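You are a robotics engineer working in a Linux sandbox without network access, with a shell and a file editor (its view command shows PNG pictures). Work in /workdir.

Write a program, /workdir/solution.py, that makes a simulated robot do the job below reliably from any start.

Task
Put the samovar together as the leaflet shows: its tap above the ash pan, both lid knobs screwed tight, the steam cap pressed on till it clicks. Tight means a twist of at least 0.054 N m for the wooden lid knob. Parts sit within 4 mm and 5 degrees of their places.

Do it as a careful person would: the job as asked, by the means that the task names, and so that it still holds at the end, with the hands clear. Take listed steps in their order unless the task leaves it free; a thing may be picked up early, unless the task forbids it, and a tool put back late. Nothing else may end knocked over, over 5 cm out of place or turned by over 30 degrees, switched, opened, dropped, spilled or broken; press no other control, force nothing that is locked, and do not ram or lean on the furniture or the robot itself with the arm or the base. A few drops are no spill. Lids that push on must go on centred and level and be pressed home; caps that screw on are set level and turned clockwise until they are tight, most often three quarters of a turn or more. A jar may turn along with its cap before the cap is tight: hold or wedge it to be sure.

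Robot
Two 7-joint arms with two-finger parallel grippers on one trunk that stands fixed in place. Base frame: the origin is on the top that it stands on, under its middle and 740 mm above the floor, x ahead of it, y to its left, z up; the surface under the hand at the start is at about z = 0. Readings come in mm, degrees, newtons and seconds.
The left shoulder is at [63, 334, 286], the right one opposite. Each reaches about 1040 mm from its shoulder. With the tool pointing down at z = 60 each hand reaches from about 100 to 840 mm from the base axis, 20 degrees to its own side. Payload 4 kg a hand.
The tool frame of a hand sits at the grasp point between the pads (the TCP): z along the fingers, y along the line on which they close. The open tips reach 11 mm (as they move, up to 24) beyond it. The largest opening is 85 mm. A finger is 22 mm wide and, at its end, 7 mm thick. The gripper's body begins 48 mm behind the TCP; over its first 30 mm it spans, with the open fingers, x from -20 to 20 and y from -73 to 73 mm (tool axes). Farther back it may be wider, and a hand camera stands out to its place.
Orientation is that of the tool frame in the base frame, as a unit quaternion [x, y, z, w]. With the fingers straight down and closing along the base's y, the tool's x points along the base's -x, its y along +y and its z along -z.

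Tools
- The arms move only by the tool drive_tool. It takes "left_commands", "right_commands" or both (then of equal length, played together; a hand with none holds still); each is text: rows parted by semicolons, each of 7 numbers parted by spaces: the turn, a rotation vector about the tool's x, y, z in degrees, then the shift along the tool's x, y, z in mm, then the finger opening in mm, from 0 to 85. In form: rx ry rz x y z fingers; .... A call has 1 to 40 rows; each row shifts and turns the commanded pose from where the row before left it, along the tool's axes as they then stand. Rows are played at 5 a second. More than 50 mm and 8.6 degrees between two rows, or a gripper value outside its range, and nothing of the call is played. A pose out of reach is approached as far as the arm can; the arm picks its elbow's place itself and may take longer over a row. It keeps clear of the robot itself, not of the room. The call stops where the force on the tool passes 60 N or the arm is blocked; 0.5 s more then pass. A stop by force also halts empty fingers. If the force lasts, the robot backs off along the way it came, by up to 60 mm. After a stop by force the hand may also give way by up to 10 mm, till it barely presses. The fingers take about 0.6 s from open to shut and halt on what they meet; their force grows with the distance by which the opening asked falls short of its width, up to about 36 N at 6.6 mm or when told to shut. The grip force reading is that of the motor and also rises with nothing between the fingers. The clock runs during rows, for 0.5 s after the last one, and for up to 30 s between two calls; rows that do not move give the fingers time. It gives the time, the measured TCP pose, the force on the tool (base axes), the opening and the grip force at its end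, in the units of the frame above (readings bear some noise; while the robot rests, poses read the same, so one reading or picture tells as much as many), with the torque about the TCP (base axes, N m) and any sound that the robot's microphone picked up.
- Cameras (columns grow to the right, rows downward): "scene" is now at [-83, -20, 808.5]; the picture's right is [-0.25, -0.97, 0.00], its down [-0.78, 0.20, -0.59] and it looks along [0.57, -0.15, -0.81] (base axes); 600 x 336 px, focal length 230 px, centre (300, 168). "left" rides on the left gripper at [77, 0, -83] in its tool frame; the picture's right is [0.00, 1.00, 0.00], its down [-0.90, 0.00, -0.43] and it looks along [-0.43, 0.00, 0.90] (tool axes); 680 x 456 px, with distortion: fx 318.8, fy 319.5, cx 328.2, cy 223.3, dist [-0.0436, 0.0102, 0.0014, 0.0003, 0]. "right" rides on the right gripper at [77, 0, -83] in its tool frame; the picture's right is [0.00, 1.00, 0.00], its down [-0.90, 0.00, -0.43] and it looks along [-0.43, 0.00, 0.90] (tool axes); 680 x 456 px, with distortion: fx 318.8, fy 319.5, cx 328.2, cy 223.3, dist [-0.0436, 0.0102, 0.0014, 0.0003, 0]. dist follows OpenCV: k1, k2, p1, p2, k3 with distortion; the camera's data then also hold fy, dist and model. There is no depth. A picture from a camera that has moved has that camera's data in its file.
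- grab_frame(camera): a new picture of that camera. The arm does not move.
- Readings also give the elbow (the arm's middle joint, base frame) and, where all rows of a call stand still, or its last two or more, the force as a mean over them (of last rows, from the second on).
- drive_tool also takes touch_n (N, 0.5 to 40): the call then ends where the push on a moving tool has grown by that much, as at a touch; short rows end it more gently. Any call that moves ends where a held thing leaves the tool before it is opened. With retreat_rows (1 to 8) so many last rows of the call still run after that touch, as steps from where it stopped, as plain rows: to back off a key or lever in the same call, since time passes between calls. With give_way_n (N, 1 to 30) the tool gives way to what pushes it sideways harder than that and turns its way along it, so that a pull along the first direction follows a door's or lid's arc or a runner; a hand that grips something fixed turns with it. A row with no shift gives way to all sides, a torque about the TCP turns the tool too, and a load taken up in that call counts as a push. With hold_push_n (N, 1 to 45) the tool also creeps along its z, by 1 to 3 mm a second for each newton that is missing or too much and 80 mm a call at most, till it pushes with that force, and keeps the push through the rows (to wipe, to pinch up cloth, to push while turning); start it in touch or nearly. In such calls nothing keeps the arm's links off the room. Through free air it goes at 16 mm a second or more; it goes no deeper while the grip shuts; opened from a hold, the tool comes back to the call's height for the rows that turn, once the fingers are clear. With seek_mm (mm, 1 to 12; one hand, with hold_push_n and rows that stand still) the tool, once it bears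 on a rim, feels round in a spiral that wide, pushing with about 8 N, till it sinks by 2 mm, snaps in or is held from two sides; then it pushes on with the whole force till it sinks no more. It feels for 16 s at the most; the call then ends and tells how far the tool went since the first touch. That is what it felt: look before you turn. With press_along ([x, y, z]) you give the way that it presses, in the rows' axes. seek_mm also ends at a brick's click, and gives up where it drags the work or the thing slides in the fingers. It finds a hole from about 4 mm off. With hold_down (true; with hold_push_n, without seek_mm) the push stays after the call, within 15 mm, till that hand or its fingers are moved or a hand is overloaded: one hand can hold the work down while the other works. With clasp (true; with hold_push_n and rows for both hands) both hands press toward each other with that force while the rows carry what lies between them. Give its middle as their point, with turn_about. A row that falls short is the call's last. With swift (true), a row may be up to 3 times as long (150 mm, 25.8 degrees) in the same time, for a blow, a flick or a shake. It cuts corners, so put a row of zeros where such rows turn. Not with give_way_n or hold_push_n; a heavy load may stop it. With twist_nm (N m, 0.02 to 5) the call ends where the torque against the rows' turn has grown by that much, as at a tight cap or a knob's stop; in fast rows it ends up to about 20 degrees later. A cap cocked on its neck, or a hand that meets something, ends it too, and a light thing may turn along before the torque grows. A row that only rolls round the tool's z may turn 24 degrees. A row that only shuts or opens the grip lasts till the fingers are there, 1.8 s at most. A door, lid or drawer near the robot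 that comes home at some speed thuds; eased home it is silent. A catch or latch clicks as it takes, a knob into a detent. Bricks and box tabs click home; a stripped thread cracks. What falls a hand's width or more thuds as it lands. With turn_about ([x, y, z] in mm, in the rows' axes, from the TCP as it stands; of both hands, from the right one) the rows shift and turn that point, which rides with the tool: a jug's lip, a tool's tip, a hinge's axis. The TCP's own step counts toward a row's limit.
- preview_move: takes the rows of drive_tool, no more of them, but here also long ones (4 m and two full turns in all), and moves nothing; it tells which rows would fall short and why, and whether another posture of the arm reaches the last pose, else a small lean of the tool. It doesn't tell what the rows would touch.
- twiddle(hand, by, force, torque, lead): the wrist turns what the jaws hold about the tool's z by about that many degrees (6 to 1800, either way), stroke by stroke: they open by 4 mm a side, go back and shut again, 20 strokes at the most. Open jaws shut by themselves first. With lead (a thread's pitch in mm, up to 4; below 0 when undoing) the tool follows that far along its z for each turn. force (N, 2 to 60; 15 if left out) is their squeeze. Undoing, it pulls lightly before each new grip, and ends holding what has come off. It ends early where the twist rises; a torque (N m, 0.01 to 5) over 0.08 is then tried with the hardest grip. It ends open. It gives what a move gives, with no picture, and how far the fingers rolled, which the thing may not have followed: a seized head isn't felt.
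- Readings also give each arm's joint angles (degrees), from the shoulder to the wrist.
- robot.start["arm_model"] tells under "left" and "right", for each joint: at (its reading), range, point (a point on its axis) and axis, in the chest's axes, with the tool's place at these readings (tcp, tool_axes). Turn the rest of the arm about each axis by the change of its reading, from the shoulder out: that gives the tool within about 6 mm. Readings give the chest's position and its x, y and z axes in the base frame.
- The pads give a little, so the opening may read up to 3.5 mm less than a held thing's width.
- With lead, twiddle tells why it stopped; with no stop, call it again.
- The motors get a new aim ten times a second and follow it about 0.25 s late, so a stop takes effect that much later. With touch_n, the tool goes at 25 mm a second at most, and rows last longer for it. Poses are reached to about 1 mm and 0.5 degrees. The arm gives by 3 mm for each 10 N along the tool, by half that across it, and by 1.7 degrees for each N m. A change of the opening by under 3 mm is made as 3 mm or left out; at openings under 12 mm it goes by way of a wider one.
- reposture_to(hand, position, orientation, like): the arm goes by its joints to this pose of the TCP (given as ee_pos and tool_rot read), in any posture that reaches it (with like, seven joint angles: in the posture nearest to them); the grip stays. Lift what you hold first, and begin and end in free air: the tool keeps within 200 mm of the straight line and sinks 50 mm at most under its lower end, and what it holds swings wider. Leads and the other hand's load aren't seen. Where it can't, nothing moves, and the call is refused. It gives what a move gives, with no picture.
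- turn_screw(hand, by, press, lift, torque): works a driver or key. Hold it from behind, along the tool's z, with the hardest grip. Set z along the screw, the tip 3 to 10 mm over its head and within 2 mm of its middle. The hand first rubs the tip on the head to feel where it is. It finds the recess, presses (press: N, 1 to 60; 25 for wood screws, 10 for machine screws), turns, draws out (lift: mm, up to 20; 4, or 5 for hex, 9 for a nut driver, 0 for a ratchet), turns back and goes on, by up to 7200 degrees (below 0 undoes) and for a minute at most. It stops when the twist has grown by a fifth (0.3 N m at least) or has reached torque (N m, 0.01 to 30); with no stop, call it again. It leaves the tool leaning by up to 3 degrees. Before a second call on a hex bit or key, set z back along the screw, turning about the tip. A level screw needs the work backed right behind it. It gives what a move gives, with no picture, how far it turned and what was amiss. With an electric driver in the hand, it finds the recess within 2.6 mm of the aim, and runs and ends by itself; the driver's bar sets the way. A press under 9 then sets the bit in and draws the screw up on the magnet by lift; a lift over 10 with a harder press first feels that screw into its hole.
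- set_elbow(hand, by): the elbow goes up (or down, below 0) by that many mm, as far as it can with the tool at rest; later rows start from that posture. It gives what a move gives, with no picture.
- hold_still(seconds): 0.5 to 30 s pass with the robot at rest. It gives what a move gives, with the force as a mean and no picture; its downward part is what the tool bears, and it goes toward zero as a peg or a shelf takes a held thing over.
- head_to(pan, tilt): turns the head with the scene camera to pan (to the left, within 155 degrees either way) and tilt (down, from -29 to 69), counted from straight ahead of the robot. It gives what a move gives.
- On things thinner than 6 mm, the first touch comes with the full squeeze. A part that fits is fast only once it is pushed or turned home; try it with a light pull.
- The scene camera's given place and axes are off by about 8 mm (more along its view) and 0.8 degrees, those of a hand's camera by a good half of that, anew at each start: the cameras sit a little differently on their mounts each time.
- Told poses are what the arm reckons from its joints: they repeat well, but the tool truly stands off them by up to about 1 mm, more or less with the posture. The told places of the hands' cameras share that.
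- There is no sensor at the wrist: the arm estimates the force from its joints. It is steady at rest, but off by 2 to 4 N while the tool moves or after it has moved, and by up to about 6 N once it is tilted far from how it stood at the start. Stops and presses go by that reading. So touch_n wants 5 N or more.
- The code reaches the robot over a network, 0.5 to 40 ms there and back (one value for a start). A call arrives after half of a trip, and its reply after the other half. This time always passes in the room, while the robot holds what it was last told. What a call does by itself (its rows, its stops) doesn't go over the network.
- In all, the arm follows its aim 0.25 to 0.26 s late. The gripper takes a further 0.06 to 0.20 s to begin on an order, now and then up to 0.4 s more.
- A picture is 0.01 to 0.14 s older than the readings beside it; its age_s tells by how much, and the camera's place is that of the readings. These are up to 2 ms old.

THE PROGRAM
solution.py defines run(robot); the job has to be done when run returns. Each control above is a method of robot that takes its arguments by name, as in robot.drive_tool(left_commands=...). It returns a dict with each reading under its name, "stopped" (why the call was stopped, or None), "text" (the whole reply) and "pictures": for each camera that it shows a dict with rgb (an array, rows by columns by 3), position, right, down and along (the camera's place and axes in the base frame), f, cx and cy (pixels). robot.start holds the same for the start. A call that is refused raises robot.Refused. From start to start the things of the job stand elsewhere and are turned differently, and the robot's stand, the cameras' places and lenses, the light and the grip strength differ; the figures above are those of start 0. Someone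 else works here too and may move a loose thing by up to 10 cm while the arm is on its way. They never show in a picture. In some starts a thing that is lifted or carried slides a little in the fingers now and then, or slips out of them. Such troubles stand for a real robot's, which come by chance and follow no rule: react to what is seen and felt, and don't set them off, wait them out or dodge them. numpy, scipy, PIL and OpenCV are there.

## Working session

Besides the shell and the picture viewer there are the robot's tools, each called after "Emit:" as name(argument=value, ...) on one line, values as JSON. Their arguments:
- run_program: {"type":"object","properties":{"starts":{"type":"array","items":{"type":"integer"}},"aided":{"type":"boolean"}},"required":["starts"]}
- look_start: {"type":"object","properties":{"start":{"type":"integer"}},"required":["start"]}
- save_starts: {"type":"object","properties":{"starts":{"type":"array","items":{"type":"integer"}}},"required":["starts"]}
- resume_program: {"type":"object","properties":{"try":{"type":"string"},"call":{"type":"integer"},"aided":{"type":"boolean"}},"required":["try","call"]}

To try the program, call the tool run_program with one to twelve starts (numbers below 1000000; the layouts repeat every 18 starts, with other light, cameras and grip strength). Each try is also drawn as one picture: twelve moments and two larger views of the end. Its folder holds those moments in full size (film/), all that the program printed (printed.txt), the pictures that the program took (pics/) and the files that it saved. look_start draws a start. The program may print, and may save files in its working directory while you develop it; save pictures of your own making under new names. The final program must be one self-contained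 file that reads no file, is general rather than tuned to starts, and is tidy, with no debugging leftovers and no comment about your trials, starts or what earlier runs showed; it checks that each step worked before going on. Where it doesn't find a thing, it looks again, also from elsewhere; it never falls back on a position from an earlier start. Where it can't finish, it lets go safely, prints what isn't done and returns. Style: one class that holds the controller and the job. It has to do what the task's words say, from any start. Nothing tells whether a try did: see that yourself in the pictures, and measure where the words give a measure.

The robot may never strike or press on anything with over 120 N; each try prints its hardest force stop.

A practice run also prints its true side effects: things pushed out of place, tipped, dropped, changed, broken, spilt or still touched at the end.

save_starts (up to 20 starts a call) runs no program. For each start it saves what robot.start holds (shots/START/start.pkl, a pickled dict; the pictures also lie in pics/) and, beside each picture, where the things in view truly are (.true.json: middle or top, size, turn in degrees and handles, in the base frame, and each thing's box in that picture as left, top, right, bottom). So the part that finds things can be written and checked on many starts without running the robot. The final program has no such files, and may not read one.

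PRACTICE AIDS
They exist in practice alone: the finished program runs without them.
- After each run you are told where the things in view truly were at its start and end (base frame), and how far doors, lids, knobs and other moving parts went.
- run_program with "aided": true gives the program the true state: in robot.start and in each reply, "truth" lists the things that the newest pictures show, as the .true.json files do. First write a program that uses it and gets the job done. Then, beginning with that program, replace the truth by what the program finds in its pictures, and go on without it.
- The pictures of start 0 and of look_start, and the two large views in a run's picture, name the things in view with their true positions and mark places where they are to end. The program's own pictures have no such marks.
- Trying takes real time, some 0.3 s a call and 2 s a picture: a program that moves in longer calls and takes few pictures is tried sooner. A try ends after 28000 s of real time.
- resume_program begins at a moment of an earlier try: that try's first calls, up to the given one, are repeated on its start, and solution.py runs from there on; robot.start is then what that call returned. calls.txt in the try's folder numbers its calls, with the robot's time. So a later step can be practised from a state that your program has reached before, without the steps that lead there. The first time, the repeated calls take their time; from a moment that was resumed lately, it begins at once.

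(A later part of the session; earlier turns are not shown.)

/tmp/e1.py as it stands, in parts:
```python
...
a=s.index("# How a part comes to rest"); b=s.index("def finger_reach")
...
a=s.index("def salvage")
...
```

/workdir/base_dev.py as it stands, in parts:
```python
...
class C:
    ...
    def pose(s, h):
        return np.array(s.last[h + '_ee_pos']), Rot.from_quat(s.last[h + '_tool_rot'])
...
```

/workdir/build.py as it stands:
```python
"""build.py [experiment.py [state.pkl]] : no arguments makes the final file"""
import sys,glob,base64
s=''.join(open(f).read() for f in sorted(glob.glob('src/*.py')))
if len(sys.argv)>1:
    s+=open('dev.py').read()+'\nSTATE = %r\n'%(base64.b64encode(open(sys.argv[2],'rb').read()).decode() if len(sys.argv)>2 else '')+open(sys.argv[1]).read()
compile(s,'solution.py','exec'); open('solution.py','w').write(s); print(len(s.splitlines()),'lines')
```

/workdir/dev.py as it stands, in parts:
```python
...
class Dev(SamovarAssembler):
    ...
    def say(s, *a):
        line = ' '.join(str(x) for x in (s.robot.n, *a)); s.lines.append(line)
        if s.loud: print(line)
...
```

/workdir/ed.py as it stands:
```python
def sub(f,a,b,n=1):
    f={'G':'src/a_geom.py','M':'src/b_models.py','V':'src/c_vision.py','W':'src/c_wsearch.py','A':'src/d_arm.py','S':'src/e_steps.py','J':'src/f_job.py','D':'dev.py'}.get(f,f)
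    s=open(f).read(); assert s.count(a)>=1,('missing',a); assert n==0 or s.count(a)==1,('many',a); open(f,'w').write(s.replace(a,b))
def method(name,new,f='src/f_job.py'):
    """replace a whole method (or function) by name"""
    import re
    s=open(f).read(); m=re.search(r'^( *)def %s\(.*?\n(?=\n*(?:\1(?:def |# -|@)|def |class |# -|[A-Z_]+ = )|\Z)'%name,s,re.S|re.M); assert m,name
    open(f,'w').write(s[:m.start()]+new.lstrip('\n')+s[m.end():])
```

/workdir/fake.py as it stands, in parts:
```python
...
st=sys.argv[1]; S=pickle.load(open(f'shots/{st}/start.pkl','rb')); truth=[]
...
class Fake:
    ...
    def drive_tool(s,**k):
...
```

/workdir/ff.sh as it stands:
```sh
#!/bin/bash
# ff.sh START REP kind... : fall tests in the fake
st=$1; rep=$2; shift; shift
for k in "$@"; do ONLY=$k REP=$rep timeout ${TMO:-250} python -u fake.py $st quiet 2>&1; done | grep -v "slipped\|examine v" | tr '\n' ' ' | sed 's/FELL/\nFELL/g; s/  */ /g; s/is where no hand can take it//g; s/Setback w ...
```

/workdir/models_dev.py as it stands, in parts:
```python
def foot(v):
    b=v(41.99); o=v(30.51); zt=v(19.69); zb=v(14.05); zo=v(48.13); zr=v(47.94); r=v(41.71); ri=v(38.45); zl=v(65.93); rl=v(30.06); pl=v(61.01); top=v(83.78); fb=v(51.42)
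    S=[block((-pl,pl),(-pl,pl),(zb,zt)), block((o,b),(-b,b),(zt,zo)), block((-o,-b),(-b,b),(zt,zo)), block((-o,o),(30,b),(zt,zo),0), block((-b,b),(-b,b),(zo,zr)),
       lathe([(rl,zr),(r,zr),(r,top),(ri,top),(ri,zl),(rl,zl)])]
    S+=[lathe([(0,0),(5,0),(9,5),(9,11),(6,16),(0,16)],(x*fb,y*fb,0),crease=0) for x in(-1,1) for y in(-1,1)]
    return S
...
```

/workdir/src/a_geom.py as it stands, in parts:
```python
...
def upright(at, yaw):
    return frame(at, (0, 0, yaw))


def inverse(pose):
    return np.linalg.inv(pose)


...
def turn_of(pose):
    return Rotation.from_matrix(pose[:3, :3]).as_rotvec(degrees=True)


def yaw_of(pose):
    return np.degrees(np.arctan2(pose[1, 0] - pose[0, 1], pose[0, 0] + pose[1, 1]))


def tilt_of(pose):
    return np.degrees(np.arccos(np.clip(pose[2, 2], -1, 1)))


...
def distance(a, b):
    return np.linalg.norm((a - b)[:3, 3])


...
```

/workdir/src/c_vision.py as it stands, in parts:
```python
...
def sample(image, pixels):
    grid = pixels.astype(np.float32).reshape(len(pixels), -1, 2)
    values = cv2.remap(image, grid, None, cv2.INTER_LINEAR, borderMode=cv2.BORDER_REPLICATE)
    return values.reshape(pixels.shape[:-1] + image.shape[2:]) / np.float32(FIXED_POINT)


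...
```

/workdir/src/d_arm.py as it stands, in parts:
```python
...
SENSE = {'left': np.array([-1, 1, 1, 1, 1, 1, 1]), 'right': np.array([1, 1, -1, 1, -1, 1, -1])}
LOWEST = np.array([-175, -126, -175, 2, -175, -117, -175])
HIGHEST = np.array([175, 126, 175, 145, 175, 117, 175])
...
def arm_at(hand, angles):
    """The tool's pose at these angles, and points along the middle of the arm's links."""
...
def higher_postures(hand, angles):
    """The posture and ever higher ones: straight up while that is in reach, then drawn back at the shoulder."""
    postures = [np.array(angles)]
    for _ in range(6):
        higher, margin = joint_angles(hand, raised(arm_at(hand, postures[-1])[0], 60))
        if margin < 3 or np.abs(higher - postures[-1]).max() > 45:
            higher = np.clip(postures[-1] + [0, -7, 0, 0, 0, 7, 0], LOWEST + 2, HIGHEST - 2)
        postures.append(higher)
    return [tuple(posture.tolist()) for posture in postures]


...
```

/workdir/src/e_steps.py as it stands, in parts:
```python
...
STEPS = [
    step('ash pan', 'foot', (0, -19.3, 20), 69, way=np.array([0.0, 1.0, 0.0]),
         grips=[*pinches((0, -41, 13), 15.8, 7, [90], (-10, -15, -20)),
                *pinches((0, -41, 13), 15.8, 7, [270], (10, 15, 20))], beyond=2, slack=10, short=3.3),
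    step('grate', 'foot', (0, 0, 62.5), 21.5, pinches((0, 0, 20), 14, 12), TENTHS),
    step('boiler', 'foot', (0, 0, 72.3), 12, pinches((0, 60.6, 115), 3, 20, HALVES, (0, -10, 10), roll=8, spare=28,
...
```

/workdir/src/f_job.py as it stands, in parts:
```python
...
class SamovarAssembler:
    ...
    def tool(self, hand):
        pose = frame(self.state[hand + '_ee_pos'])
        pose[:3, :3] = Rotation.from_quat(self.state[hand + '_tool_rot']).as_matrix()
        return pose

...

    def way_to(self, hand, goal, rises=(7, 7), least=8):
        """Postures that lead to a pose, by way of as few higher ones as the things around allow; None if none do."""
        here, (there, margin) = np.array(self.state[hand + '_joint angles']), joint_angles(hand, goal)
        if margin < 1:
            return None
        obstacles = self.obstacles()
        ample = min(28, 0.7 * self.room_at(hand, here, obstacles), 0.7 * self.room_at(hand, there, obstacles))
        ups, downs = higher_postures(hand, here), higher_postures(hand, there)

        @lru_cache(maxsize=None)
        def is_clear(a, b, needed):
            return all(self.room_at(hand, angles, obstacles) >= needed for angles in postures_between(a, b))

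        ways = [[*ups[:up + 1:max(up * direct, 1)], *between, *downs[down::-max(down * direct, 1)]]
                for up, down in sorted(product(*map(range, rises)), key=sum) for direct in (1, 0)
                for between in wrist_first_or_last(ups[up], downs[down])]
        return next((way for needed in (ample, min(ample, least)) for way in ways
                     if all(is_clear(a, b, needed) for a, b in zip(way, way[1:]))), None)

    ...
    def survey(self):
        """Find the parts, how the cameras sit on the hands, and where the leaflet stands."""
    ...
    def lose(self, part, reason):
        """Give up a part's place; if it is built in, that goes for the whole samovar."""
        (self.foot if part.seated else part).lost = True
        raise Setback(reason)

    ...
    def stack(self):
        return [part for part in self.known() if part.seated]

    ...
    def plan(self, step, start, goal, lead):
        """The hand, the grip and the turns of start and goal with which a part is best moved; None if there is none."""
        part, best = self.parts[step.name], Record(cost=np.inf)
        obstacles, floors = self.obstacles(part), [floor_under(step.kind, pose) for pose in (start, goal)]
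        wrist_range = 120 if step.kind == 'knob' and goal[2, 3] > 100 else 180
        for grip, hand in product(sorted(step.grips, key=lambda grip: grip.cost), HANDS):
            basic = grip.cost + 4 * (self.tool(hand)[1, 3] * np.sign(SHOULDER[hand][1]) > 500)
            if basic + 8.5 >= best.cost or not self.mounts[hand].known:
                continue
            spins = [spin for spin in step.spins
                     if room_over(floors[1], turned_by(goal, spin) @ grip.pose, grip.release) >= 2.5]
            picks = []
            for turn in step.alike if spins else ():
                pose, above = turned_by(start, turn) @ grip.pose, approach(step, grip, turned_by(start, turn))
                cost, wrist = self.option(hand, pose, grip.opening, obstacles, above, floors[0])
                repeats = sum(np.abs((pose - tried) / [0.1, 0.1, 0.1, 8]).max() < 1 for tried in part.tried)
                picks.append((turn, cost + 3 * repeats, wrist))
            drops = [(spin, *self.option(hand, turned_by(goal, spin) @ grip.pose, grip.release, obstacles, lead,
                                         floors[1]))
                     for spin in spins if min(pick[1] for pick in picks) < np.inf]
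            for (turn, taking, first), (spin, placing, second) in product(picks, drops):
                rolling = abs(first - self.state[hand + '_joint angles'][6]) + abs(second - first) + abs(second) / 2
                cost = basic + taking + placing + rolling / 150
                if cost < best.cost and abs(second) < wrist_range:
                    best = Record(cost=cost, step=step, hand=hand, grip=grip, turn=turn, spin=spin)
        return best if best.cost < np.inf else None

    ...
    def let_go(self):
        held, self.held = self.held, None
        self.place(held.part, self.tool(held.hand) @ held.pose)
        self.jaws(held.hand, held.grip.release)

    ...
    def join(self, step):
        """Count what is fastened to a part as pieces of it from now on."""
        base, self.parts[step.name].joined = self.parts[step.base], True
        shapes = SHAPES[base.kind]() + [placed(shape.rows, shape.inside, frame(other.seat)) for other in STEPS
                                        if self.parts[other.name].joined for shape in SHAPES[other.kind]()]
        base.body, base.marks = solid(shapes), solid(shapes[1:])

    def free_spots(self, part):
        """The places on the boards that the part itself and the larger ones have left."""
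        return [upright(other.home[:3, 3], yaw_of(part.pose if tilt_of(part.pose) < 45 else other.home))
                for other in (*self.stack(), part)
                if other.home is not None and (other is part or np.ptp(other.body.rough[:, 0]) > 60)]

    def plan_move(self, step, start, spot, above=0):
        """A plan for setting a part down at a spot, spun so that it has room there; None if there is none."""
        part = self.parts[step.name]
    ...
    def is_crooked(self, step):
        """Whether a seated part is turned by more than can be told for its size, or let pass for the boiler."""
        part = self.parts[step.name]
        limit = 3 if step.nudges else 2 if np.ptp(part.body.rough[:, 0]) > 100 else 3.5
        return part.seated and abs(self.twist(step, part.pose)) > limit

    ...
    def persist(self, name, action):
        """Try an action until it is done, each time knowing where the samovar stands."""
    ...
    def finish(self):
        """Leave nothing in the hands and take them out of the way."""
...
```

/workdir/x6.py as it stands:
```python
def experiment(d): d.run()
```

```bash
cd /workdir && cat > /tmp/e7.py <<'EOF'
from ed import *
sub('A',"LOWEST = np.array([-175, -126, -175, 2, -175, -117, -175])","LOWEST = np.array([-175, -126, -175, 2, -175, 12, -175])")
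sub('A',"    for _ in range(6):\n        higher,","    for _ in range(8):\n        higher,")
sub('J',"rises=(7, 7)","rises=(9, 9)")
sub('J',"cost + 3 * repeats, wrist","cost + 4 ** repeats - 1, wrist")
method('free_spots','''
    def free_spots(self, part):
        """The places on the boards that the part itself and the larger ones have left, the nearest first."""
        spots = [upright(other.home[:3, 3], yaw_of(part.pose if tilt_of(part.pose) < 45 else other.home))
                 for other in (*self.stack(), part)
                 if other.home is not None and (other is part or np.ptp(other.body.rough[:, 0]) > 60)]
        return sorted(spots, key=partial(distance, part.pose))
''')
sub('ff.sh',"; echo"," | sed 's/salvage \\(.\\)[a-z]* cost \\([0-9]*\\) gc [0-9]*/\\1\\2/g' | cut -c1-${W:-200}; echo")
EOF
PYTHONPATH=. python /tmp/e7.py; python build.py x6.py; export SEED=1; (TMO=100 ./ff.sh 0 10 crown strainer teapot ash_pan steam_cap > /tmp/f1.txt & TMO=100 ./ff.sh 0 10 teapot_lid tap_plug grate left_knob flue_pipe > /tmp/f2.txt; wait); cat /tmp/f1.txt /tmp/f2.txt | grep -v "ok t[0-9]* cpu[0-9]* $"; grep -c "> ok" /tmp/f1.txt /tmp/f2.txt
```

```text
2093 lines

FELL crown 66 [433. -87.] top to 48 gap 3 t96 -> DEAD the crown  t45 cpu9 
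FELL crown 180 [ 404. -124.] top to 102 gap 7 t96 l26 short of reach short of reach l11 -> ok t163 cpu28 RESULT crown 9 10 0 sim 244 {'drive': 443, 'roll': 286, 'reposture': 537} cpu 87 
FELL strainer 180 [570. -34.] top to -41 gap 25 t98 r14 -> ok t140 cpu11 RESULT strainer 10 10 0 sim 220 {'drive': 511, 'roll': 322, 'reposture': 683} cpu 91 
FELL teapot 67 [374. -42.] top to 48 gap 51 t98 -> DEAD the teapot  t44 cpu2 
FELL teapot 67 [448. 110.] top to 101 gap 30 t95 -> DEAD the teapot  t53 cpu2 
FELL teapot 67 [458. -28.] top to -99 gap 19 t101 -> DEAD the teapot  t45 cpu2 
FELL teapot 67 [408. -54.] top to -139 gap 21 t101 -> DEAD the teapot  t45 cpu2 
FELL teapot 67 [539. 156.] top to 94 gap 19 t95 -> DEAD the teapot  t53 cpu2 
FELL teapot 67 [491. 145.] top to 53 gap 33 t95 l28 -> ok t115 cpu2 RESULT teapot 5 10 0 sim 196 {'drive': 286, 'roll': 255, 'reposture': 400} cpu 29 
FELL ash pan 90 [ 536. -350.] top to -174 gap 28 t93 -> DEAD the ash pan  t39 cpu1 
FELL ash pan 90 [ 576. -341.] top to -65 gap 57 t94 -> DEAD the ash pan  t41 cpu1 
FELL ash pan 90 [ 589. -238.] top to -44 gap 30 t95 r14 r15 -> ok t152 cpu3 RESULT ash pan 8 10 0 sim 232 {'drive': 510, 'roll': 327, 'reposture': 423} cpu 23 
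FELL steam cap 90 [467. -93.] top to -7 gap 3 t96 -> DEAD the steam cap  t48 cpu5 
FELL steam cap 141 [518. -50.] top to -30 gap 25 t96 r29 NOWAY set_down right m15 [ 41. 52. 0. 75. 18. 64. -55.] [-41. 66. 0. 77. -29. 92. 160.] room 11 29 ups [11, 12, 25, 40, 40, 40, 40, 40, 40] dow
FELL steam cap 90 [520. -40.] top to 94 gap 30 t96 -> DEAD the steam cap  t46 cpu5 
FELL steam cap 141 [551. -39.] top to 170 gap 11 t96 -> DEAD the steam cap  t57 cpu7 
FELL steam cap 141 [649. 10.] top to 9 gap 6 t93 -> DEAD the steam cap  t41 cpu5 
FELL steam cap 90 [558. -45.] top to -41 gap 14 t96 -> DEAD the steam cap  t47 cpu5 RESULT steam cap 4 10 0 sim 127 {'drive': 464, 'roll': 281, 'reposture': 458} cpu 92 


FELL teapot lid 135 [462. 60.] top to 94 gap 125 t98 l15 -> ok t138 cpu4 RESULT teapot lid 10 10 0 sim 218 {'drive': 429, 'roll': 327, 'reposture': 768} cpu 83 
FELL tap plug 78 [ 579. -319.] top to -77 gap 63 t93 r12 -> ok t98 cpu3 RESULT tap plug 10 10 0 sim 178 {'drive': 488, 'roll': 291, 'reposture': 403} cpu 28 
FELL grate 144 [ 486. -277.] top to -59 gap 10 t91 r22 r23 -> ok t151 cpu5 RESULT grate 10 10 0 sim 231 {'drive': 491, 'roll': 394, 'reposture': 430} cpu 37 
FELL knob 124 [ 413. -169.] top to 119 gap 3 t96 r20 NOWAY reach_for right m33 [-17. 12. 0. 130. -44. 46. -60.] [ 51. 39. 0. 112. 42. 51. 35.] room 38 2 ups [38, 40, 40, 40, 40, 40, 40, 40, 40] downs 
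FELL flue pipe 92 [ 524. -277.] top to -170 gap 7 t92 l17 NOWAY reach_for left m37 [-41. 1. 0. 92. 0. 87. 41.] [70. 67. -0. 39. 34. 71. 89.] room 40 26 ups [40, 40, 40, 40, 40, 40, 40, 40, 40] downs [

/tmp/f1.txt:36
/tmp/f2.txt:35
```

```bash
cd /workdir && cat > xb.py <<'EOF'
import random
class TimeUp(Exception): pass
class Slipper(Dev):
    due = None; victims = []
    def take(s, plan):
        super().take(plan); name = plan.step.name; s.due = None
        if name in s.victims and tilt_of(s.held.part.pose) < 10 and s.held.part.pose[2, 3] < 15:
            s.victims.remove(name); s.due = s.rng.uniform(40, 450)
    def insert(s, step, spin):
        s.due = None; return super().insert(step, spin)
    def set_down(s, spot):
        s.due = None; return super().set_down(spot)
    def slip(s, hand, poses):
        s.due = None; w = min(85, s.held.width + 14); name = s.held.part.name
        rows = [[*turn_of(inverse(a) @ b), *(inverse(a) @ b)[:3, 3], w if k >= len(poses) - 3 else 0] for k, (a, b) in enumerate(zip(poses, poses[1:]))] + [[0] * 6 + [w]] * 3
        s.state = s.robot.drive_tool(**{hand + '_commands': ';'.join(' '.join('%.3f' % v for v in r) for r in rows)}); s.aim[hand] = s.tool(hand)
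        s.say('FORCED SLIP', name, (poses[max(len(poses) - 2, 0)] @ s.held.pose)[:3, 3]); s.opening[hand] = 0; Dev.drive(s, hand, [np.eye(4)])
        s.let_go_known = True; held = s.held; s.let_go(); s.lose(held.part, 'it slipped out of the fingers (forced)')
    def reposture(s, hand, pose, angles, halvings=2):
        if s.held and s.due is not None:
            qs = np.linspace(s.state[hand + '_joint angles'], angles, 200); keep = [(qs[0], arm_at(hand, qs[0])[0])]
            for q in qs[1:]:
                P = arm_at(hand, q)[0]
                if distance(P, keep[-1][1]) > 18 or np.linalg.norm(turn_of(inverse(P) @ keep[-1][1])) > 6: keep.append((q, P))
            far = np.cumsum([0] + [distance(a[1] @ s.held.pose, b[1] @ s.held.pose) for a, b in zip(keep, keep[1:])])
            if far[-1] > s.due and len(keep) > 2:
                k = min(int(np.searchsorted(far, s.due)) + 1, len(keep) - 1); j = max(k - 4, 0); s.due = None
                if j: super().reposture(hand, keep[j][1], keep[j][0].tolist())
                s.slip(hand, [p for q, p in keep[j:k + 1]])
            s.due -= far[-1]
        return super().reposture(hand, pose, angles, halvings)
    def drive(s, hand, steps, **options):
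        if s.held and s.due is not None and not options:
            poses = list(accumulate([s.aim[hand], *steps], np.matmul)); far = np.cumsum([0] + [distance(a, b) for a, b in zip(poses, poses[1:])])
            if far[-1] > s.due and len(steps) > 2: s.slip(hand, poses[:int(np.searchsorted(far, s.due)) + 2])
            s.due -= far[-1]
        return super().drive(hand, steps, **options)
    def recover(s):
        if s.state['time_s'] > CAP: raise TimeUp
        super().recover()
CAP = 1250
def experiment(d):
    d.__class__ = Slipper
    d.rng = rng = random.Random(int(abs(d.state['right_ee_pos'][0] * 10 + d.state['left_ee_pos'][1] * 7 + d.state['left_ee_pos'][0] * 1000)))
    d.survey(); role = int(d.foot.pose[0, 3] / 3) % 2; names = [st.name for st in STEPS]
    d.victims = (rng.sample(names[:2], 1) + rng.sample(names[2:7], 2) + rng.sample(names[9:], 1)) if role else rng.sample(names[6:], 1)
    d.say('ROLE', role, d.victims); print('role', role, d.victims)
    try:
        for step in STEPS:
            if role and step.kind == 'knob' or not d.parts[step.base].seated: continue
            if d.state['time_s'] > CAP: raise TimeUp
            try:
                d.persist(step.name, partial(d.put_on, step)); d.undone.remove(step.name)
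                if step.name in ('right knob', STEPS[-1].name) or d.is_crooked(step): d.persist('alignment', d.square_up)
            except DeadEnd as e:
                d.say('DEADEND', e); print('DEADEND', e)
    except TimeUp: print('time up')
    d.finish(); print('undone', d.undone)
EOF
python build.py xb.py && (SEED=1 timeout 280 python fake.py 0 quiet live 2>&1 | tail -20 | cut -c1-200 > /tmp/f1.txt & timeout 280 python fake.py 23 quiet live 2>&1 | tail -20 | cut -c1-200 > /tmp/f2.txt; wait); cat /tmp/f1.txt /tmp/f2.txt
```

```text
2150 lines
role 0 ['steam cap']
Setback with the steam cap: it slipped out of the fingers (forced).
DEADEND the steam cap is where no hand can take it
   nudge 8.1
undone ['steam cap']
0 sim 883 {'drive': 354, 'roll': 96, 'reposture': 195, 'twiddle': 238} cpu 34
role 0 ['right knob']
Setback with the right knob: it slipped out of the fingers (forced).
   nudge 8.1
undone []
23 sim 940 {'drive': 373, 'roll': 113, 'reposture': 216, 'twiddle': 238} cpu 17
```

Emit:
run_program(starts=[109,124,128,130,131,133,141,149,154,155,157,159], aided=true)

```text
start 109: the simulator could not run this start; take another

start 124: the simulator could not run this start; take another

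start 128: the program ran to its end; ended at 1064 s after 595 calls; force stops 0; side effects: none; picture: runs/027_start128/film.png
truly, at the start (base frame, mm): samovar foot middle [474.0, -212.0, 42.0], turned 100.0 degrees; fire grate middle [614.0, -462.0, 22.0], turned 90.0 degrees; samovar boiler middle [453.0, -437.0, 71.0], turned 90.0 degrees; flue pipe middle [394.0, -575.0, 83.0], turned 90.0 degrees; boiler lid middle [443.0, 16.0, 19.0], turned 90.0 degrees; teapot crown middle [573.0, -9.0, 29.0], turned 90.0 degrees; porcelain teapot middle [519.0, 171.0, 41.0], turned 180.0 degrees; tea strainer middle [643.0, 151.0, 29.0], turned 90.0 degrees; teapot lid middle [397.0, 171.0, 23.0], turned 90.0 degrees; ash pan middle [613.0, -357.0, 21.0], turned 90.0 degrees; tap plug middle [491.0, -577.0, 35.0], turned 90.0 degrees; wooden lid knob middle [648.0, -34.0, 21.0], turned 90.0 degrees; wooden lid knob middle [648.0, 21.0, 21.0], turned 90.0 degrees; steam cap middle [648.0, 76.0, 17.0], turned 90.0 degrees; boiler board middle [506.0, -462.0, 11.0], turned 90.0 degrees; teapot board middle [523.0, 91.0, 4.0], turned 90.0 degrees
truly, at the end (base frame, mm): samovar foot middle [473.0, -212.0, 42.0], turned 100.0 degrees; samovar boiler middle [501.0, -206.0, 135.0], turned 101.0 degrees; flue pipe middle [474.0, -211.0, 167.0], turned 163.0 degrees; boiler lid middle [474.0, -211.0, 201.0], turned 101.0 degrees; teapot crown middle [474.0, -211.0, 249.0], turned 121.0 degrees; porcelain teapot middle [474.0, -211.0, 295.0], turned 99.0 degrees; tea strainer middle [474.0, -210.0, 317.0], turned 69.0 degrees; teapot lid middle [474.0, -210.0, 346.0], turned 40.0 degrees; tap plug middle [567.0, -193.0, 128.0], turned 100.0 degrees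; wooden lid knob middle [481.0, -158.0, 213.0], turned 113.0 degrees; teal t-shirt middle [184.0, -661.0, 31.0], its own corners (two of the hem, then the upper outer ends) [[150.0, -633.0, 2.0], [208.0, -644.0, 1.0], [270.0, -629.0, 1.0], [136.0, -698.0, 1.0]], the middle of its top edge [241.0, -676.0, 22.0], 20% lying open; boiler board middle [506.0, -462.0, 11.0], turned 90.0 degrees
role 0 ['right knob']
Setback with the grate: it stands a little differently than was thought.
Setback with the flue pipe: it slipped out of the fingers.
Setback with the right knob: it slipped out of the fingers (forced).
DEADEND the right knob cannot be found
undone ['right knob']

start 130: the program ran to its end; ended at 1045 s after 624 calls; force stops 0; side effects: none; picture: runs/027_start130/film.png
truly, at the start (base frame, mm): samovar foot middle [502.0, -197.0, 42.0], turned 104.0 degrees; fire grate middle [615.0, -466.0, 22.0], turned 87.0 degrees; samovar boiler middle [456.0, -433.0, 71.0], turned 87.0 degrees; flue pipe middle [390.0, -567.0, 83.0], turned 87.0 degrees; boiler lid middle [449.0, 22.0, 19.0], turned 91.0 degrees; teapot crown middle [580.0, -1.0, 29.0], turned 91.0 degrees; porcelain teapot middle [522.0, 178.0, 41.0], turned -179.0 degrees; tea strainer middle [648.0, 160.0, 29.0], turned 91.0 degrees; teapot lid middle [401.0, 176.0, 23.0], turned 91.0 degrees; ash pan middle [620.0, -361.0, 21.0], turned 87.0 degrees; tap plug middle [487.0, -575.0, 35.0], turned 87.0 degrees; wooden lid knob middle [655.0, -25.0, 21.0], turned 91.0 degrees; wooden lid knob middle [654.0, 30.0, 21.0], turned 91.0 degrees; steam cap middle [654.0, 85.0, 17.0], turned 91.0 degrees; boiler board middle [508.0, -460.0, 11.0], turned 87.0 degrees;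 teapot board middle [528.0, 98.0, 4.0], turned 91.0 degrees
truly, at the end (base frame, mm): samovar foot middle [505.0, -203.0, 42.0], turned 99.0 degrees; fire grate middle [526.0, -361.0, 22.0], turned -108.0 degrees; samovar boiler middle [531.0, -200.0, 135.0], turned 98.0 degrees; flue pipe middle [504.0, -204.0, 167.0], turned 162.0 degrees; boiler lid middle [504.0, -204.0, 201.0], turned 98.0 degrees; teapot crown middle [504.0, -205.0, 249.0], turned 74.0 degrees; porcelain teapot middle [503.0, -205.0, 295.0], turned 98.0 degrees; tea strainer middle [501.0, -205.0, 317.0], turned 69.0 degrees; teapot lid middle [501.0, -205.0, 346.0], turned 39.0 degrees; ash pan middle [526.0, -200.0, 33.0], turned 99.0 degrees; wooden lid knob middle [655.0, -25.0, 21.0], turned 91.0 degrees; wooden lid knob middle [654.0, 30.0, 21.0], turned 91.0 degrees; steam cap middle [460.0, -210.0, 212.0], turned 99.0 degrees; teal t-shirt middle [184.0, -661.0, 31.0], its own corners (two of the hem, then the upper outer ends) [[150.0, -633.0, 2.0], [208.0, -644.0, 1.0], [270.0, -629.0, 1.0], [136.0, -698.0, 1.0]], the middle of its top edge [241.0, -676.0, 22.0], 20% lying open; boiler board middle [508.0, -460.0, 11.0], turned 87.0 degrees
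role 1 ['grate', 'flue pipe', 'tap plug', 'crown']
Setback with the grate: it slipped out of the fingers (forced).
Setback with the grate: it is not where it was.
DEADEND the grate cannot be found
Setback with the tap plug: it slipped out of the fingers (forced).
Setback with the flue pipe: it slipped out of the fingers (forced).
undone ['grate', 'left knob', 'right knob']

start 131: the program ran to its end; ended at 1299 s after 601 calls; force stops 0; side effects: none; picture: runs/027_start131/film.png
truly, at the start (base frame, mm): samovar foot middle [378.0, 84.0, 42.0], turned 56.0 degrees; fire grate middle [268.0, -197.0, 22.0], turned 46.0 degrees; samovar boiler middle [171.0, -66.0, 71.0], turned 46.0 degrees; flue pipe middle [33.0, -122.0, 83.0], turned 46.0 degrees; boiler lid middle [469.0, 257.0, 19.0], turned 52.0 degrees; teapot crown middle [556.0, 157.0, 29.0], turned 52.0 degrees; porcelain teapot middle [624.0, 332.0, 41.0], turned 142.0 degrees; tea strainer middle [710.0, 239.0, 29.0], turned 52.0 degrees; teapot lid middle [529.0, 407.0, 23.0], turned 52.0 degrees; ash pan middle [341.0, -121.0, 21.0], turned 46.0 degrees; tap plug middle [100.0, -192.0, 35.0], turned 46.0 degrees; wooden lid knob middle [599.0, 91.0, 21.0], turned 52.0 degrees; wooden lid knob middle [634.0, 134.0, 21.0], turned 52.0 degrees; steam cap middle [668.0, 177.0, 17.0], turned 52.0 degrees; samovar leaflet middle [374.0, 519.0, 133.0], turned 43.0 degrees; teapot board middle [579.0, 267.0, 4.0], turned 52.0 degrees
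truly, at the end (base frame, mm): samovar foot middle [378.0, 84.0, 42.0], turned 56.0 degrees; samovar boiler middle [400.0, 70.0, 135.0], turned 56.0 degrees; flue pipe middle [377.0, 85.0, 167.0], turned 100.0 degrees; boiler lid middle [378.0, 85.0, 201.0], turned 55.0 degrees; teapot crown middle [556.0, 157.0, 29.0], turned 52.0 degrees; porcelain teapot middle [624.0, 332.0, 41.0], turned 142.0 degrees; tea strainer middle [710.0, 239.0, 29.0], turned 52.0 degrees; teapot lid middle [529.0, 408.0, 23.0], turned 52.0 degrees; ash pan middle [394.0, 74.0, 33.0], turned 56.0 degrees; tap plug middle [456.0, 32.0, 128.0], turned 56.0 degrees; wooden lid knob middle [351.0, 46.0, 216.0], turned 29.0 degrees; wooden lid knob middle [405.0, 123.0, 216.0], turned -145.0 degrees; samovar leaflet middle [374.0, 519.0, 133.0], turned 43.0 degrees
role 0 ['right knob']
Setback with the grate: it stands a little differently than was thought.
Setback with the tap plug: it slipped out of the fingers.
Setback with the right knob: it is not where it was.
Setback with the right knob: it slipped out of the fingers (forced).
Setback with the right knob: there is no clear way.
time up
undone ['crown', 'teapot', 'strainer', 'teapot lid']

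start 133: the simulator could not run this start; take another

start 141: the program ran to its end; ended at 1468 s after 658 calls; force stops 0; side effects: none; picture: runs/027_start141/film.png
truly, at the start (base frame, mm): samovar foot middle [505.0, -216.0, 42.0], turned 91.0 degrees; fire grate middle [610.0, -456.0, 22.0], turned 91.0 degrees; samovar boiler middle [449.0, -434.0, 71.0], turned 91.0 degrees; flue pipe middle [392.0, -572.0, 83.0], turned 91.0 degrees; boiler lid middle [448.0, 12.0, 19.0], turned 90.0 degrees; teapot crown middle [578.0, -13.0, 29.0], turned 90.0 degrees; porcelain teapot middle [523.0, 167.0, 41.0], turned -180.0 degrees; tea strainer middle [648.0, 147.0, 29.0], turned 90.0 degrees; teapot lid middle [402.0, 167.0, 23.0], turned 90.0 degrees; ash pan middle [608.0, -351.0, 21.0], turned 91.0 degrees; tap plug middle [489.0, -573.0, 35.0], turned 91.0 degrees; wooden lid knob middle [653.0, -38.0, 21.0], turned 90.0 degrees; wooden lid knob middle [653.0, 17.0, 21.0], turned 90.0 degrees; steam cap middle [653.0, 72.0, 17.0], turned 90.0 degrees; boiler board middle [502.0, -458.0, 11.0], turned 91.0 degrees; samovar leaflet middle [233.0, 144.0, 133.0], turned 87.0 degrees
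truly, at the end (base frame, mm): samovar foot middle [504.0, -216.0, 42.0], turned 91.0 degrees; samovar boiler middle [531.0, -215.0, 135.0], turned 90.0 degrees; flue pipe middle [504.0, -216.0, 167.0], turned 168.0 degrees; boiler lid middle [505.0, -216.0, 201.0], turned 90.0 degrees; teapot crown middle [505.0, -216.0, 249.0], turned 57.0 degrees; porcelain teapot middle [364.0, -169.0, 43.0], turned 114.0 degrees; tea strainer middle [648.0, 147.0, 29.0], turned 90.0 degrees; teapot lid middle [402.0, 167.0, 23.0], turned 90.0 degrees; ash pan middle [524.0, -216.0, 33.0], turned 91.0 degrees; tap plug middle [599.0, -215.0, 128.0], turned 89.0 degrees; wooden lid knob middle [505.0, -263.0, 216.0], turned 23.0 degrees; teal t-shirt middle [184.0, -661.0, 31.0], its own corners (two of the hem, then the upper outer ends) [[150.0, -633.0, 2.0], [208.0, -644.0, 1.0], [270.0, -629.0, 1.0], [136.0, -698.0, 1.0]], the middle of its top edge [240.0, -677.0, 22.0], 20% lying open; boiler board middle [502.0, -458.0, 11.0], turned 91.0 degrees
role 0 ['teapot']
Setback with the tap plug: it stands a little differently than was thought.
Setback with the flue pipe: it slipped out of the fingers.
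Setback with the flue pipe: it slipped out of the fingers.
Setback with the teapot: it slipped out of the fingers (forced).
DEADEND the teapot cannot be found
undone ['teapot', 'strainer', 'teapot lid']

start 149: the program ran to its end; ended at 1107 s after 586 calls; force stops 0; side effects: none; picture: runs/027_start149/film.png
truly, at the start (base frame, mm): samovar foot middle [378.0, 84.0, 42.0], turned 56.0 degrees; fire grate middle [268.0, -197.0, 22.0], turned 46.0 degrees; samovar boiler middle [171.0, -66.0, 71.0], turned 46.0 degrees; flue pipe middle [33.0, -122.0, 83.0], turned 46.0 degrees; boiler lid middle [469.0, 257.0, 19.0], turned 52.0 degrees; teapot crown middle [556.0, 157.0, 29.0], turned 52.0 degrees; porcelain teapot middle [624.0, 333.0, 41.0], turned 142.0 degrees; tea strainer middle [710.0, 239.0, 29.0], turned 52.0 degrees; teapot lid middle [529.0, 407.0, 23.0], turned 52.0 degrees; ash pan middle [341.0, -121.0, 21.0], turned 46.0 degrees; tap plug middle [100.0, -192.0, 35.0], turned 46.0 degrees; wooden lid knob middle [599.0, 91.0, 21.0], turned 52.0 degrees; wooden lid knob middle [634.0, 134.0, 21.0], turned 52.0 degrees; steam cap middle [668.0, 177.0, 17.0], turned 52.0 degrees; samovar leaflet middle [374.0, 519.0, 133.0], turned 43.0 degrees; teapot board middle [579.0, 267.0, 4.0], turned 52.0 degrees
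truly, at the end (base frame, mm): samovar foot middle [378.0, 84.0, 42.0], turned 56.0 degrees; samovar boiler middle [402.0, 70.0, 135.0], turned 57.0 degrees; flue pipe middle [379.0, 85.0, 167.0], turned 102.0 degrees; boiler lid middle [380.0, 85.0, 201.0], turned 55.0 degrees; teapot crown middle [380.0, 85.0, 249.0], turned 48.0 degrees; porcelain teapot middle [380.0, 85.0, 295.0], turned 56.0 degrees; tea strainer middle [380.0, 86.0, 317.0], turned 18.0 degrees; teapot lid middle [380.0, 86.0, 346.0], turned 18.0 degrees; ash pan middle [394.0, 73.0, 33.0], turned 56.0 degrees; tap plug middle [458.0, 33.0, 128.0], turned 57.0 degrees; wooden lid knob middle [353.0, 46.0, 216.0], turned 17.0 degrees; samovar leaflet middle [374.0, 519.0, 133.0], turned 43.0 degrees
role 0 ['right knob']
Setback with the right knob: it slipped out of the fingers (forced).
DEADEND the right knob cannot be found
Setback with the teapot: it is not where it was.
undone ['right knob']

start 154: the program ran to its end; ended at 974 s after 598 calls; force stops 0; side effects: none; picture: runs/027_start154/film.png
truly, at the start (base frame, mm): samovar foot middle [484.0, -212.0, 42.0], turned 90.0 degrees; fire grate middle [623.0, -450.0, 22.0], turned 90.0 degrees; samovar boiler middle [462.0, -425.0, 71.0], turned 90.0 degrees; flue pipe middle [403.0, -562.0, 83.0], turned 90.0 degrees; boiler lid middle [435.0, 15.0, 19.0], turned 90.0 degrees; teapot crown middle [565.0, -10.0, 29.0], turned 90.0 degrees; porcelain teapot middle [510.0, 170.0, 41.0], turned -180.0 degrees; tea strainer middle [635.0, 150.0, 29.0], turned 90.0 degrees; teapot lid middle [389.0, 170.0, 23.0], turned 90.0 degrees; ash pan middle [622.0, -345.0, 21.0], turned 90.0 degrees; tap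 plug middle [500.0, -565.0, 35.0], turned 90.0 degrees; wooden lid knob middle [640.0, -35.0, 21.0], turned 90.0 degrees; wooden lid knob middle [640.0, 20.0, 21.0], turned 90.0 degrees; steam cap middle [640.0, 75.0, 17.0], turned 90.0 degrees; boiler board middle [515.0, -450.0, 11.0], turned 90.0 degrees; teapot board middle [515.0, 90.0, 4.0], turned 90.0 degrees
truly, at the end (base frame, mm): samovar foot middle [484.0, -212.0, 42.0], turned 90.0 degrees; samovar boiler middle [510.0, -212.0, 135.0], turned 91.0 degrees; flue pipe middle [482.0, -212.0, 167.0], turned 121.0 degrees; boiler lid middle [483.0, -212.0, 201.0], turned 90.0 degrees; teapot crown middle [482.0, -212.0, 249.0], turned 90.0 degrees; porcelain teapot middle [481.0, -212.0, 295.0], turned 90.0 degrees; tea strainer middle [481.0, -213.0, 317.0], turned -50.0 degrees; teapot lid middle [481.0, -213.0, 346.0], turned 25.0 degrees; ash pan middle [504.0, -212.0, 33.0], turned 90.0 degrees; tap plug middle [577.0, -211.0, 128.0], turned 89.0 degrees; wooden lid knob middle [640.0, -35.0, 21.0], turned 90.0 degrees; wooden lid knob middle [640.0, 20.0, 21.0], turned 90.0 degrees; teal t-shirt middle [184.0, -661.0, 31.0], its own corners (two of the hem, then the upper outer ends) [[150.0, -633.0, 2.0], [208.0, -644.0, 1.0], [270.0, -629.0, 1.0], [136.0, -698.0, 1.0]], the middle of its top edge [241.0, -676.0, 22.0], 20% lying open; boiler board middle [515.0, -450.0, 11.0], turned 90.0 degrees
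role 1 ['grate', 'lid', 'steam cap', 'strainer']
Setback with the grate: it slipped out of the fingers (forced).
DEADEND the grate cannot be found
Setback with the boiler: the load met something.
Setback with the lid: it slipped out of the fingers (forced).
Setback with the steam cap: it slipped out of the fingers (forced).
DEADEND the steam cap is where no hand can take it
Setback with the strainer: it slipped out of the fingers (forced).
undone ['grate', 'steam cap', 'left knob', 'right knob']

start 155: the simulator could not run this start; take another

start 157: the program ran to its end; ended at 1318 s after 619 calls; force stops 0; side effects: none; picture: runs/027_start157/film.png
truly, at the start (base frame, mm): samovar foot middle [474.0, -192.0, 42.0], turned 101.0 degrees; fire grate middle [628.0, -447.0, 22.0], turned 91.0 degrees; samovar boiler middle [466.0, -425.0, 71.0], turned 91.0 degrees; flue pipe middle [410.0, -564.0, 83.0], turned 91.0 degrees; boiler lid middle [448.0, 21.0, 19.0], turned 93.0 degrees; teapot crown middle [579.0, 2.0, 29.0], turned 93.0 degrees; porcelain teapot middle [517.0, 179.0, 41.0], turned -177.0 degrees; tea strainer middle [642.0, 165.0, 29.0], turned 93.0 degrees; teapot lid middle [396.0, 174.0, 23.0], turned 93.0 degrees; ash pan middle [624.0, -342.0, 21.0], turned 91.0 degrees; tap plug middle [507.0, -565.0, 35.0], turned 91.0 degrees; wooden lid knob middle [655.0, -20.0, 21.0], turned 93.0 degrees; wooden lid knob middle [653.0, 35.0, 21.0], turned 93.0 degrees; steam cap middle [651.0, 90.0, 17.0], turned 93.0 degrees; boiler board middle [520.0, -449.0, 11.0], turned 91.0 degrees; teapot board middle [525.0, 100.0, 4.0], turned 93.0 degrees
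truly, at the end (base frame, mm): samovar foot middle [474.0, -192.0, 42.0], turned 100.0 degrees; samovar boiler middle [502.0, -188.0, 135.0], turned 100.0 degrees; flue pipe middle [475.0, -193.0, 167.0], turned 122.0 degrees; boiler lid middle [475.0, -192.0, 201.0], turned 100.0 degrees; teapot crown middle [579.0, 2.0, 29.0], turned 93.0 degrees; porcelain teapot middle [517.0, 179.0, 41.0], turned -177.0 degrees; tea strainer middle [642.0, 165.0, 29.0], turned 93.0 degrees; teapot lid middle [396.0, 174.0, 23.0], turned 93.0 degrees; ash pan middle [494.0, -188.0, 33.0], turned 100.0 degrees; tap plug middle [507.0, -561.0, 27.0], turned -179.0 degrees; wooden lid knob middle [484.0, -239.0, 216.0], turned 44.0 degrees; wooden lid knob middle [467.0, -146.0, 216.0], turned 45.0 degrees; steam cap middle [432.0, -200.0, 212.0], turned 43.0 degrees; teal t-shirt middle [184.0, -661.0, 31.0], its own corners (two of the hem, then the upper outer ends) [[150.0, -633.0, 2.0], [208.0, -644.0, 1.0], [270.0, -629.0, 1.0], [136.0, -698.0, 1.0]], the middle of its top edge [241.0, -676.0, 22.0], 20% lying open; boiler board middle [520.0, -448.0, 11.0], turned 91.0 degrees
role 0 ['teapot lid']
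Setback with the tap plug: nothing bears it.
Setback with the tap plug: it is not where it was.
Setback with the tap plug: it is not where it was.
DEADEND the tap plug cannot be found
time up
undone ['tap plug', 'crown', 'teapot', 'strainer', 'teapot lid']

start 159: the program ran to its end; ended at 1106 s after 559 calls; force stops 0; side effects: none; picture: runs/027_start159/film.png
truly, at the start (base frame, mm): samovar foot middle [505.0, -216.0, 42.0], turned 91.0 degrees; fire grate middle [610.0, -456.0, 22.0], turned 91.0 degrees; samovar boiler middle [449.0, -434.0, 71.0], turned 91.0 degrees; flue pipe middle [392.0, -572.0, 83.0], turned 91.0 degrees; boiler lid middle [448.0, 12.0, 19.0], turned 90.0 degrees; teapot crown middle [578.0, -13.0, 29.0], turned 90.0 degrees; porcelain teapot middle [523.0, 167.0, 41.0], turned -180.0 degrees; tea strainer middle [648.0, 147.0, 29.0], turned 90.0 degrees; teapot lid middle [402.0, 167.0, 23.0], turned 90.0 degrees; ash pan middle [608.0, -351.0, 21.0], turned 91.0 degrees; tap plug middle [489.0, -573.0, 35.0], turned 91.0 degrees; wooden lid knob middle [653.0, -38.0, 21.0], turned 90.0 degrees; wooden lid knob middle [653.0, 17.0, 21.0], turned 90.0 degrees; steam cap middle [653.0, 72.0, 17.0], turned 90.0 degrees; boiler board middle [502.0, -458.0, 11.0], turned 91.0 degrees; teapot board middle [528.0, 87.0, 4.0], turned 90.0 degrees
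truly, at the end (base frame, mm): samovar foot middle [504.0, -216.0, 42.0], turned 91.0 degrees; fire grate middle [503.0, -217.0, 76.0], turned 123.0 degrees; samovar boiler middle [530.0, -217.0, 135.0], turned 91.0 degrees; flue pipe middle [502.0, -217.0, 167.0], turned 130.0 degrees; boiler lid middle [503.0, -217.0, 201.0], turned 91.0 degrees; teapot crown middle [502.0, -217.0, 249.0], turned 61.0 degrees; porcelain teapot middle [503.0, -217.0, 295.0], turned 91.0 degrees; tea strainer middle [502.0, -218.0, 317.0], turned 60.0 degrees; teapot lid middle [502.0, -218.0, 346.0], turned 61.0 degrees; ash pan middle [523.0, -216.0, 33.0], turned 91.0 degrees; tap plug middle [597.0, -216.0, 128.0], turned 92.0 degrees; wooden lid knob middle [503.0, -264.0, 216.0], turned 24.0 degrees; wooden lid knob middle [502.0, -170.0, 216.0], turned 117.0 degrees; steam cap middle [546.0, -140.0, 7.0], turned 37.0 degrees; teal t-shirt middle [184.0, -661.0, 31.0], its own corners (two of the hem, then the upper outer ends) [[150.0, -633.0, 2.0], [208.0, -644.0, 1.0], [270.0, -629.0, 1.0], [136.0, -698.0, 1.0]], the middle of its top edge [241.0, -676.0, 22.0], 20% lying open; boiler board middle [502.0, -458.0, 11.0], turned 91.0 degrees
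role 0 ['steam cap']
Setback with the grate: it stands a little differently than was thought.
Setback with the steam cap: it slipped out of the fingers (forced).
DEADEND the steam cap is where no hand can take it
undone ['steam cap']
```

```bash
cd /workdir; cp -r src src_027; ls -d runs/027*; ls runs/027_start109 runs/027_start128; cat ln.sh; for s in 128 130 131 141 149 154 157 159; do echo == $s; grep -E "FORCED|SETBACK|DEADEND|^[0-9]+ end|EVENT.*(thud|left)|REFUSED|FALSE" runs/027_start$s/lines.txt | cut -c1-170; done
```

```text
runs/027_start109
runs/027_start124
runs/027_start128
runs/027_start130
runs/027_start131
runs/027_start133
runs/027_start141
runs/027_start149
runs/027_start154
runs/027_start155
runs/027_start157
runs/027_start159
runs/027_start109:
lines.txt
log.txt
pics
printed.txt
shots.pkl
solution.py
state044.pkl
state071.pkl
state174.pkl

runs/027_start128:
calls.txt
film
film.png
lines.txt
log.txt
pics
printed.txt
shots.pkl
solution.py
state044.pkl
state072.pkl
state100.pkl
state138.pkl
state162.pkl
state215.pkl
state239.pkl
state272.pkl
state349.pkl
state481.pkl
state504.pkl
state530.pkl
state556.pkl
state583.pkl
#!/bin/bash
# ln.sh RUN [regex]
grep -E "${2:-.}" runs/$1/lines.txt | sed 's/stopped in row/row/; s/(right hand).*//; s/(left hand).*//; s/  */ /g; s/\[ /[/g; s/ \]/]/g; s/-0\. /0 /g; s/\. / /g; s/\.\]/]/g' | cut -c1-${3:-170}
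== 128
75 SETBACK grate it stands a little differently than was thought
171 SETBACK flue pipe it slipped out of the fingers
362 FORCED SLIP right knob [ 496.4 -159.4  263.8]
364 SETBACK right knob it slipped out of the fingers (forced)
481 DEADEND the right knob cannot be found
595 end t1064 wall {'drive_tool': 617, 'reposture_to': 246, 'grab_frame': 131, 'twiddle': 569} cpu 101 MB 568
== 130
85 FORCED SLIP grate [ 497.3 -250.1  105.6]
87 SETBACK grate it slipped out of the fingers (forced)
179 SETBACK grate it is not where it was
289 DEADEND the grate cannot be found
340 FORCED SLIP tap plug [ 543.5 -438.9   32.2]
342 SETBACK tap plug it slipped out of the fingers (forced)
415 FORCED SLIP flue pipe [ 445.1 -473.6   32.6]
417 SETBACK flue pipe it slipped out of the fingers (forced)
624 end t1045 wall {'drive_tool': 605, 'reposture_to': 294, 'grab_frame': 158} cpu 172 MB 567
== 131
96 SETBACK grate it stands a little differently than was thought
171 SETBACK tap plug it slipped out of the fingers
299 EVENT drive_tool ['heard: snap'] stopped in row 10 (left hand): the force on the tool changed by as muc []
389 SETBACK right knob it is not where it was
421 EVENT drive_tool ['heard: thud'] None []
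421 FORCED SLIP right knob [440.1  98.8 263.8]
423 SETBACK right knob it slipped out of the fingers (forced)
477 SETBACK right knob there is no clear way
601 end t1299 wall {'drive_tool': 606, 'reposture_to': 268, 'grab_frame': 151, 'twiddle': 1031} cpu 123 MB 701
== 141
160 SETBACK tap plug it stands a little differently than was thought
195 EVENT reposture_to [] stopped (right hand): the held thing left the tool; the commanded pose []
196 SETBACK flue pipe it slipped out of the fingers
223 EVENT reposture_to [] stopped (right hand): the held thing left the tool; the commanded pose []
224 SETBACK flue pipe it slipped out of the fingers
544 EVENT drive_tool ['heard: thud'] None []
544 FORCED SLIP teapot [ 400.  -170.4  242.7]
546 SETBACK teapot it slipped out of the fingers (forced)
656 DEADEND the teapot cannot be found
658 end t1468 wall {'drive_tool': 672, 'reposture_to': 294, 'grab_frame': 139, 'twiddle': 917} cpu 264 MB 812
== 149
255 EVENT drive_tool ['heard: snap'] stopped in row 10 (left hand): the force on the tool changed by as muc []
346 EVENT drive_tool ['heard: thud'] None []
346 FORCED SLIP right knob [538.  106.5 141.9]
348 SETBACK right knob it slipped out of the fingers (forced)
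461 DEADEND the right knob cannot be found
487 SETBACK teapot it is not where it was
586 end t1107 wall {'drive_tool': 614, 'reposture_to': 259, 'grab_frame': 146, 'twiddle': 522} cpu 161 MB 565
== 154
83 FORCED SLIP grate [ 483.8 -212.1  105.6]
85 SETBACK grate it slipped out of the fingers (forced)
203 DEADEND the grate cannot be found
222 SETBACK boiler the load met something
355 FORCED SLIP lid [440.7   2.8  66.5]
357 SETBACK lid it slipped out of the fingers (forced)
414 FORCED SLIP steam cap [549.2 -35.7 122.6]
416 SETBACK steam cap it slipped out of the fingers (forced)
433 DEADEND the steam cap is where no hand can take it
492 EVENT drive_tool ['heard: thud'] None []
492 FORCED SLIP strainer [574.2   7.7 104.5]
494 SETBACK strainer it slipped out of the fingers (forced)
598 end t974 wall {'drive_tool': 557, 'reposture_to': 283, 'grab_frame': 143} cpu 135 MB 562
== 157
154 SETBACK tap plug nothing bears it
168 SETBACK tap plug it is not where it was
219 SETBACK tap plug it is not where it was
346 DEADEND the tap plug cannot be found
619 end t1318 wall {'drive_tool': 618, 'reposture_to': 233, 'grab_frame': 151, 'twiddle': 856} cpu 123 MB 568
== 159
74 SETBACK grate it stands a little differently than was thought
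238 EVENT drive_tool ['heard: thud'] None []
238 FORCED SLIP steam cap [518.8 -99.9 203.2]
240 SETBACK steam cap it slipped out of the fingers (forced)
255 DEADEND the steam cap is where no hand can take it
559 end t1106 wall {'drive_tool': 597, 'reposture_to': 184, 'grab_frame': 111, 'twiddle': 1036} cpu 71 MB 498
```

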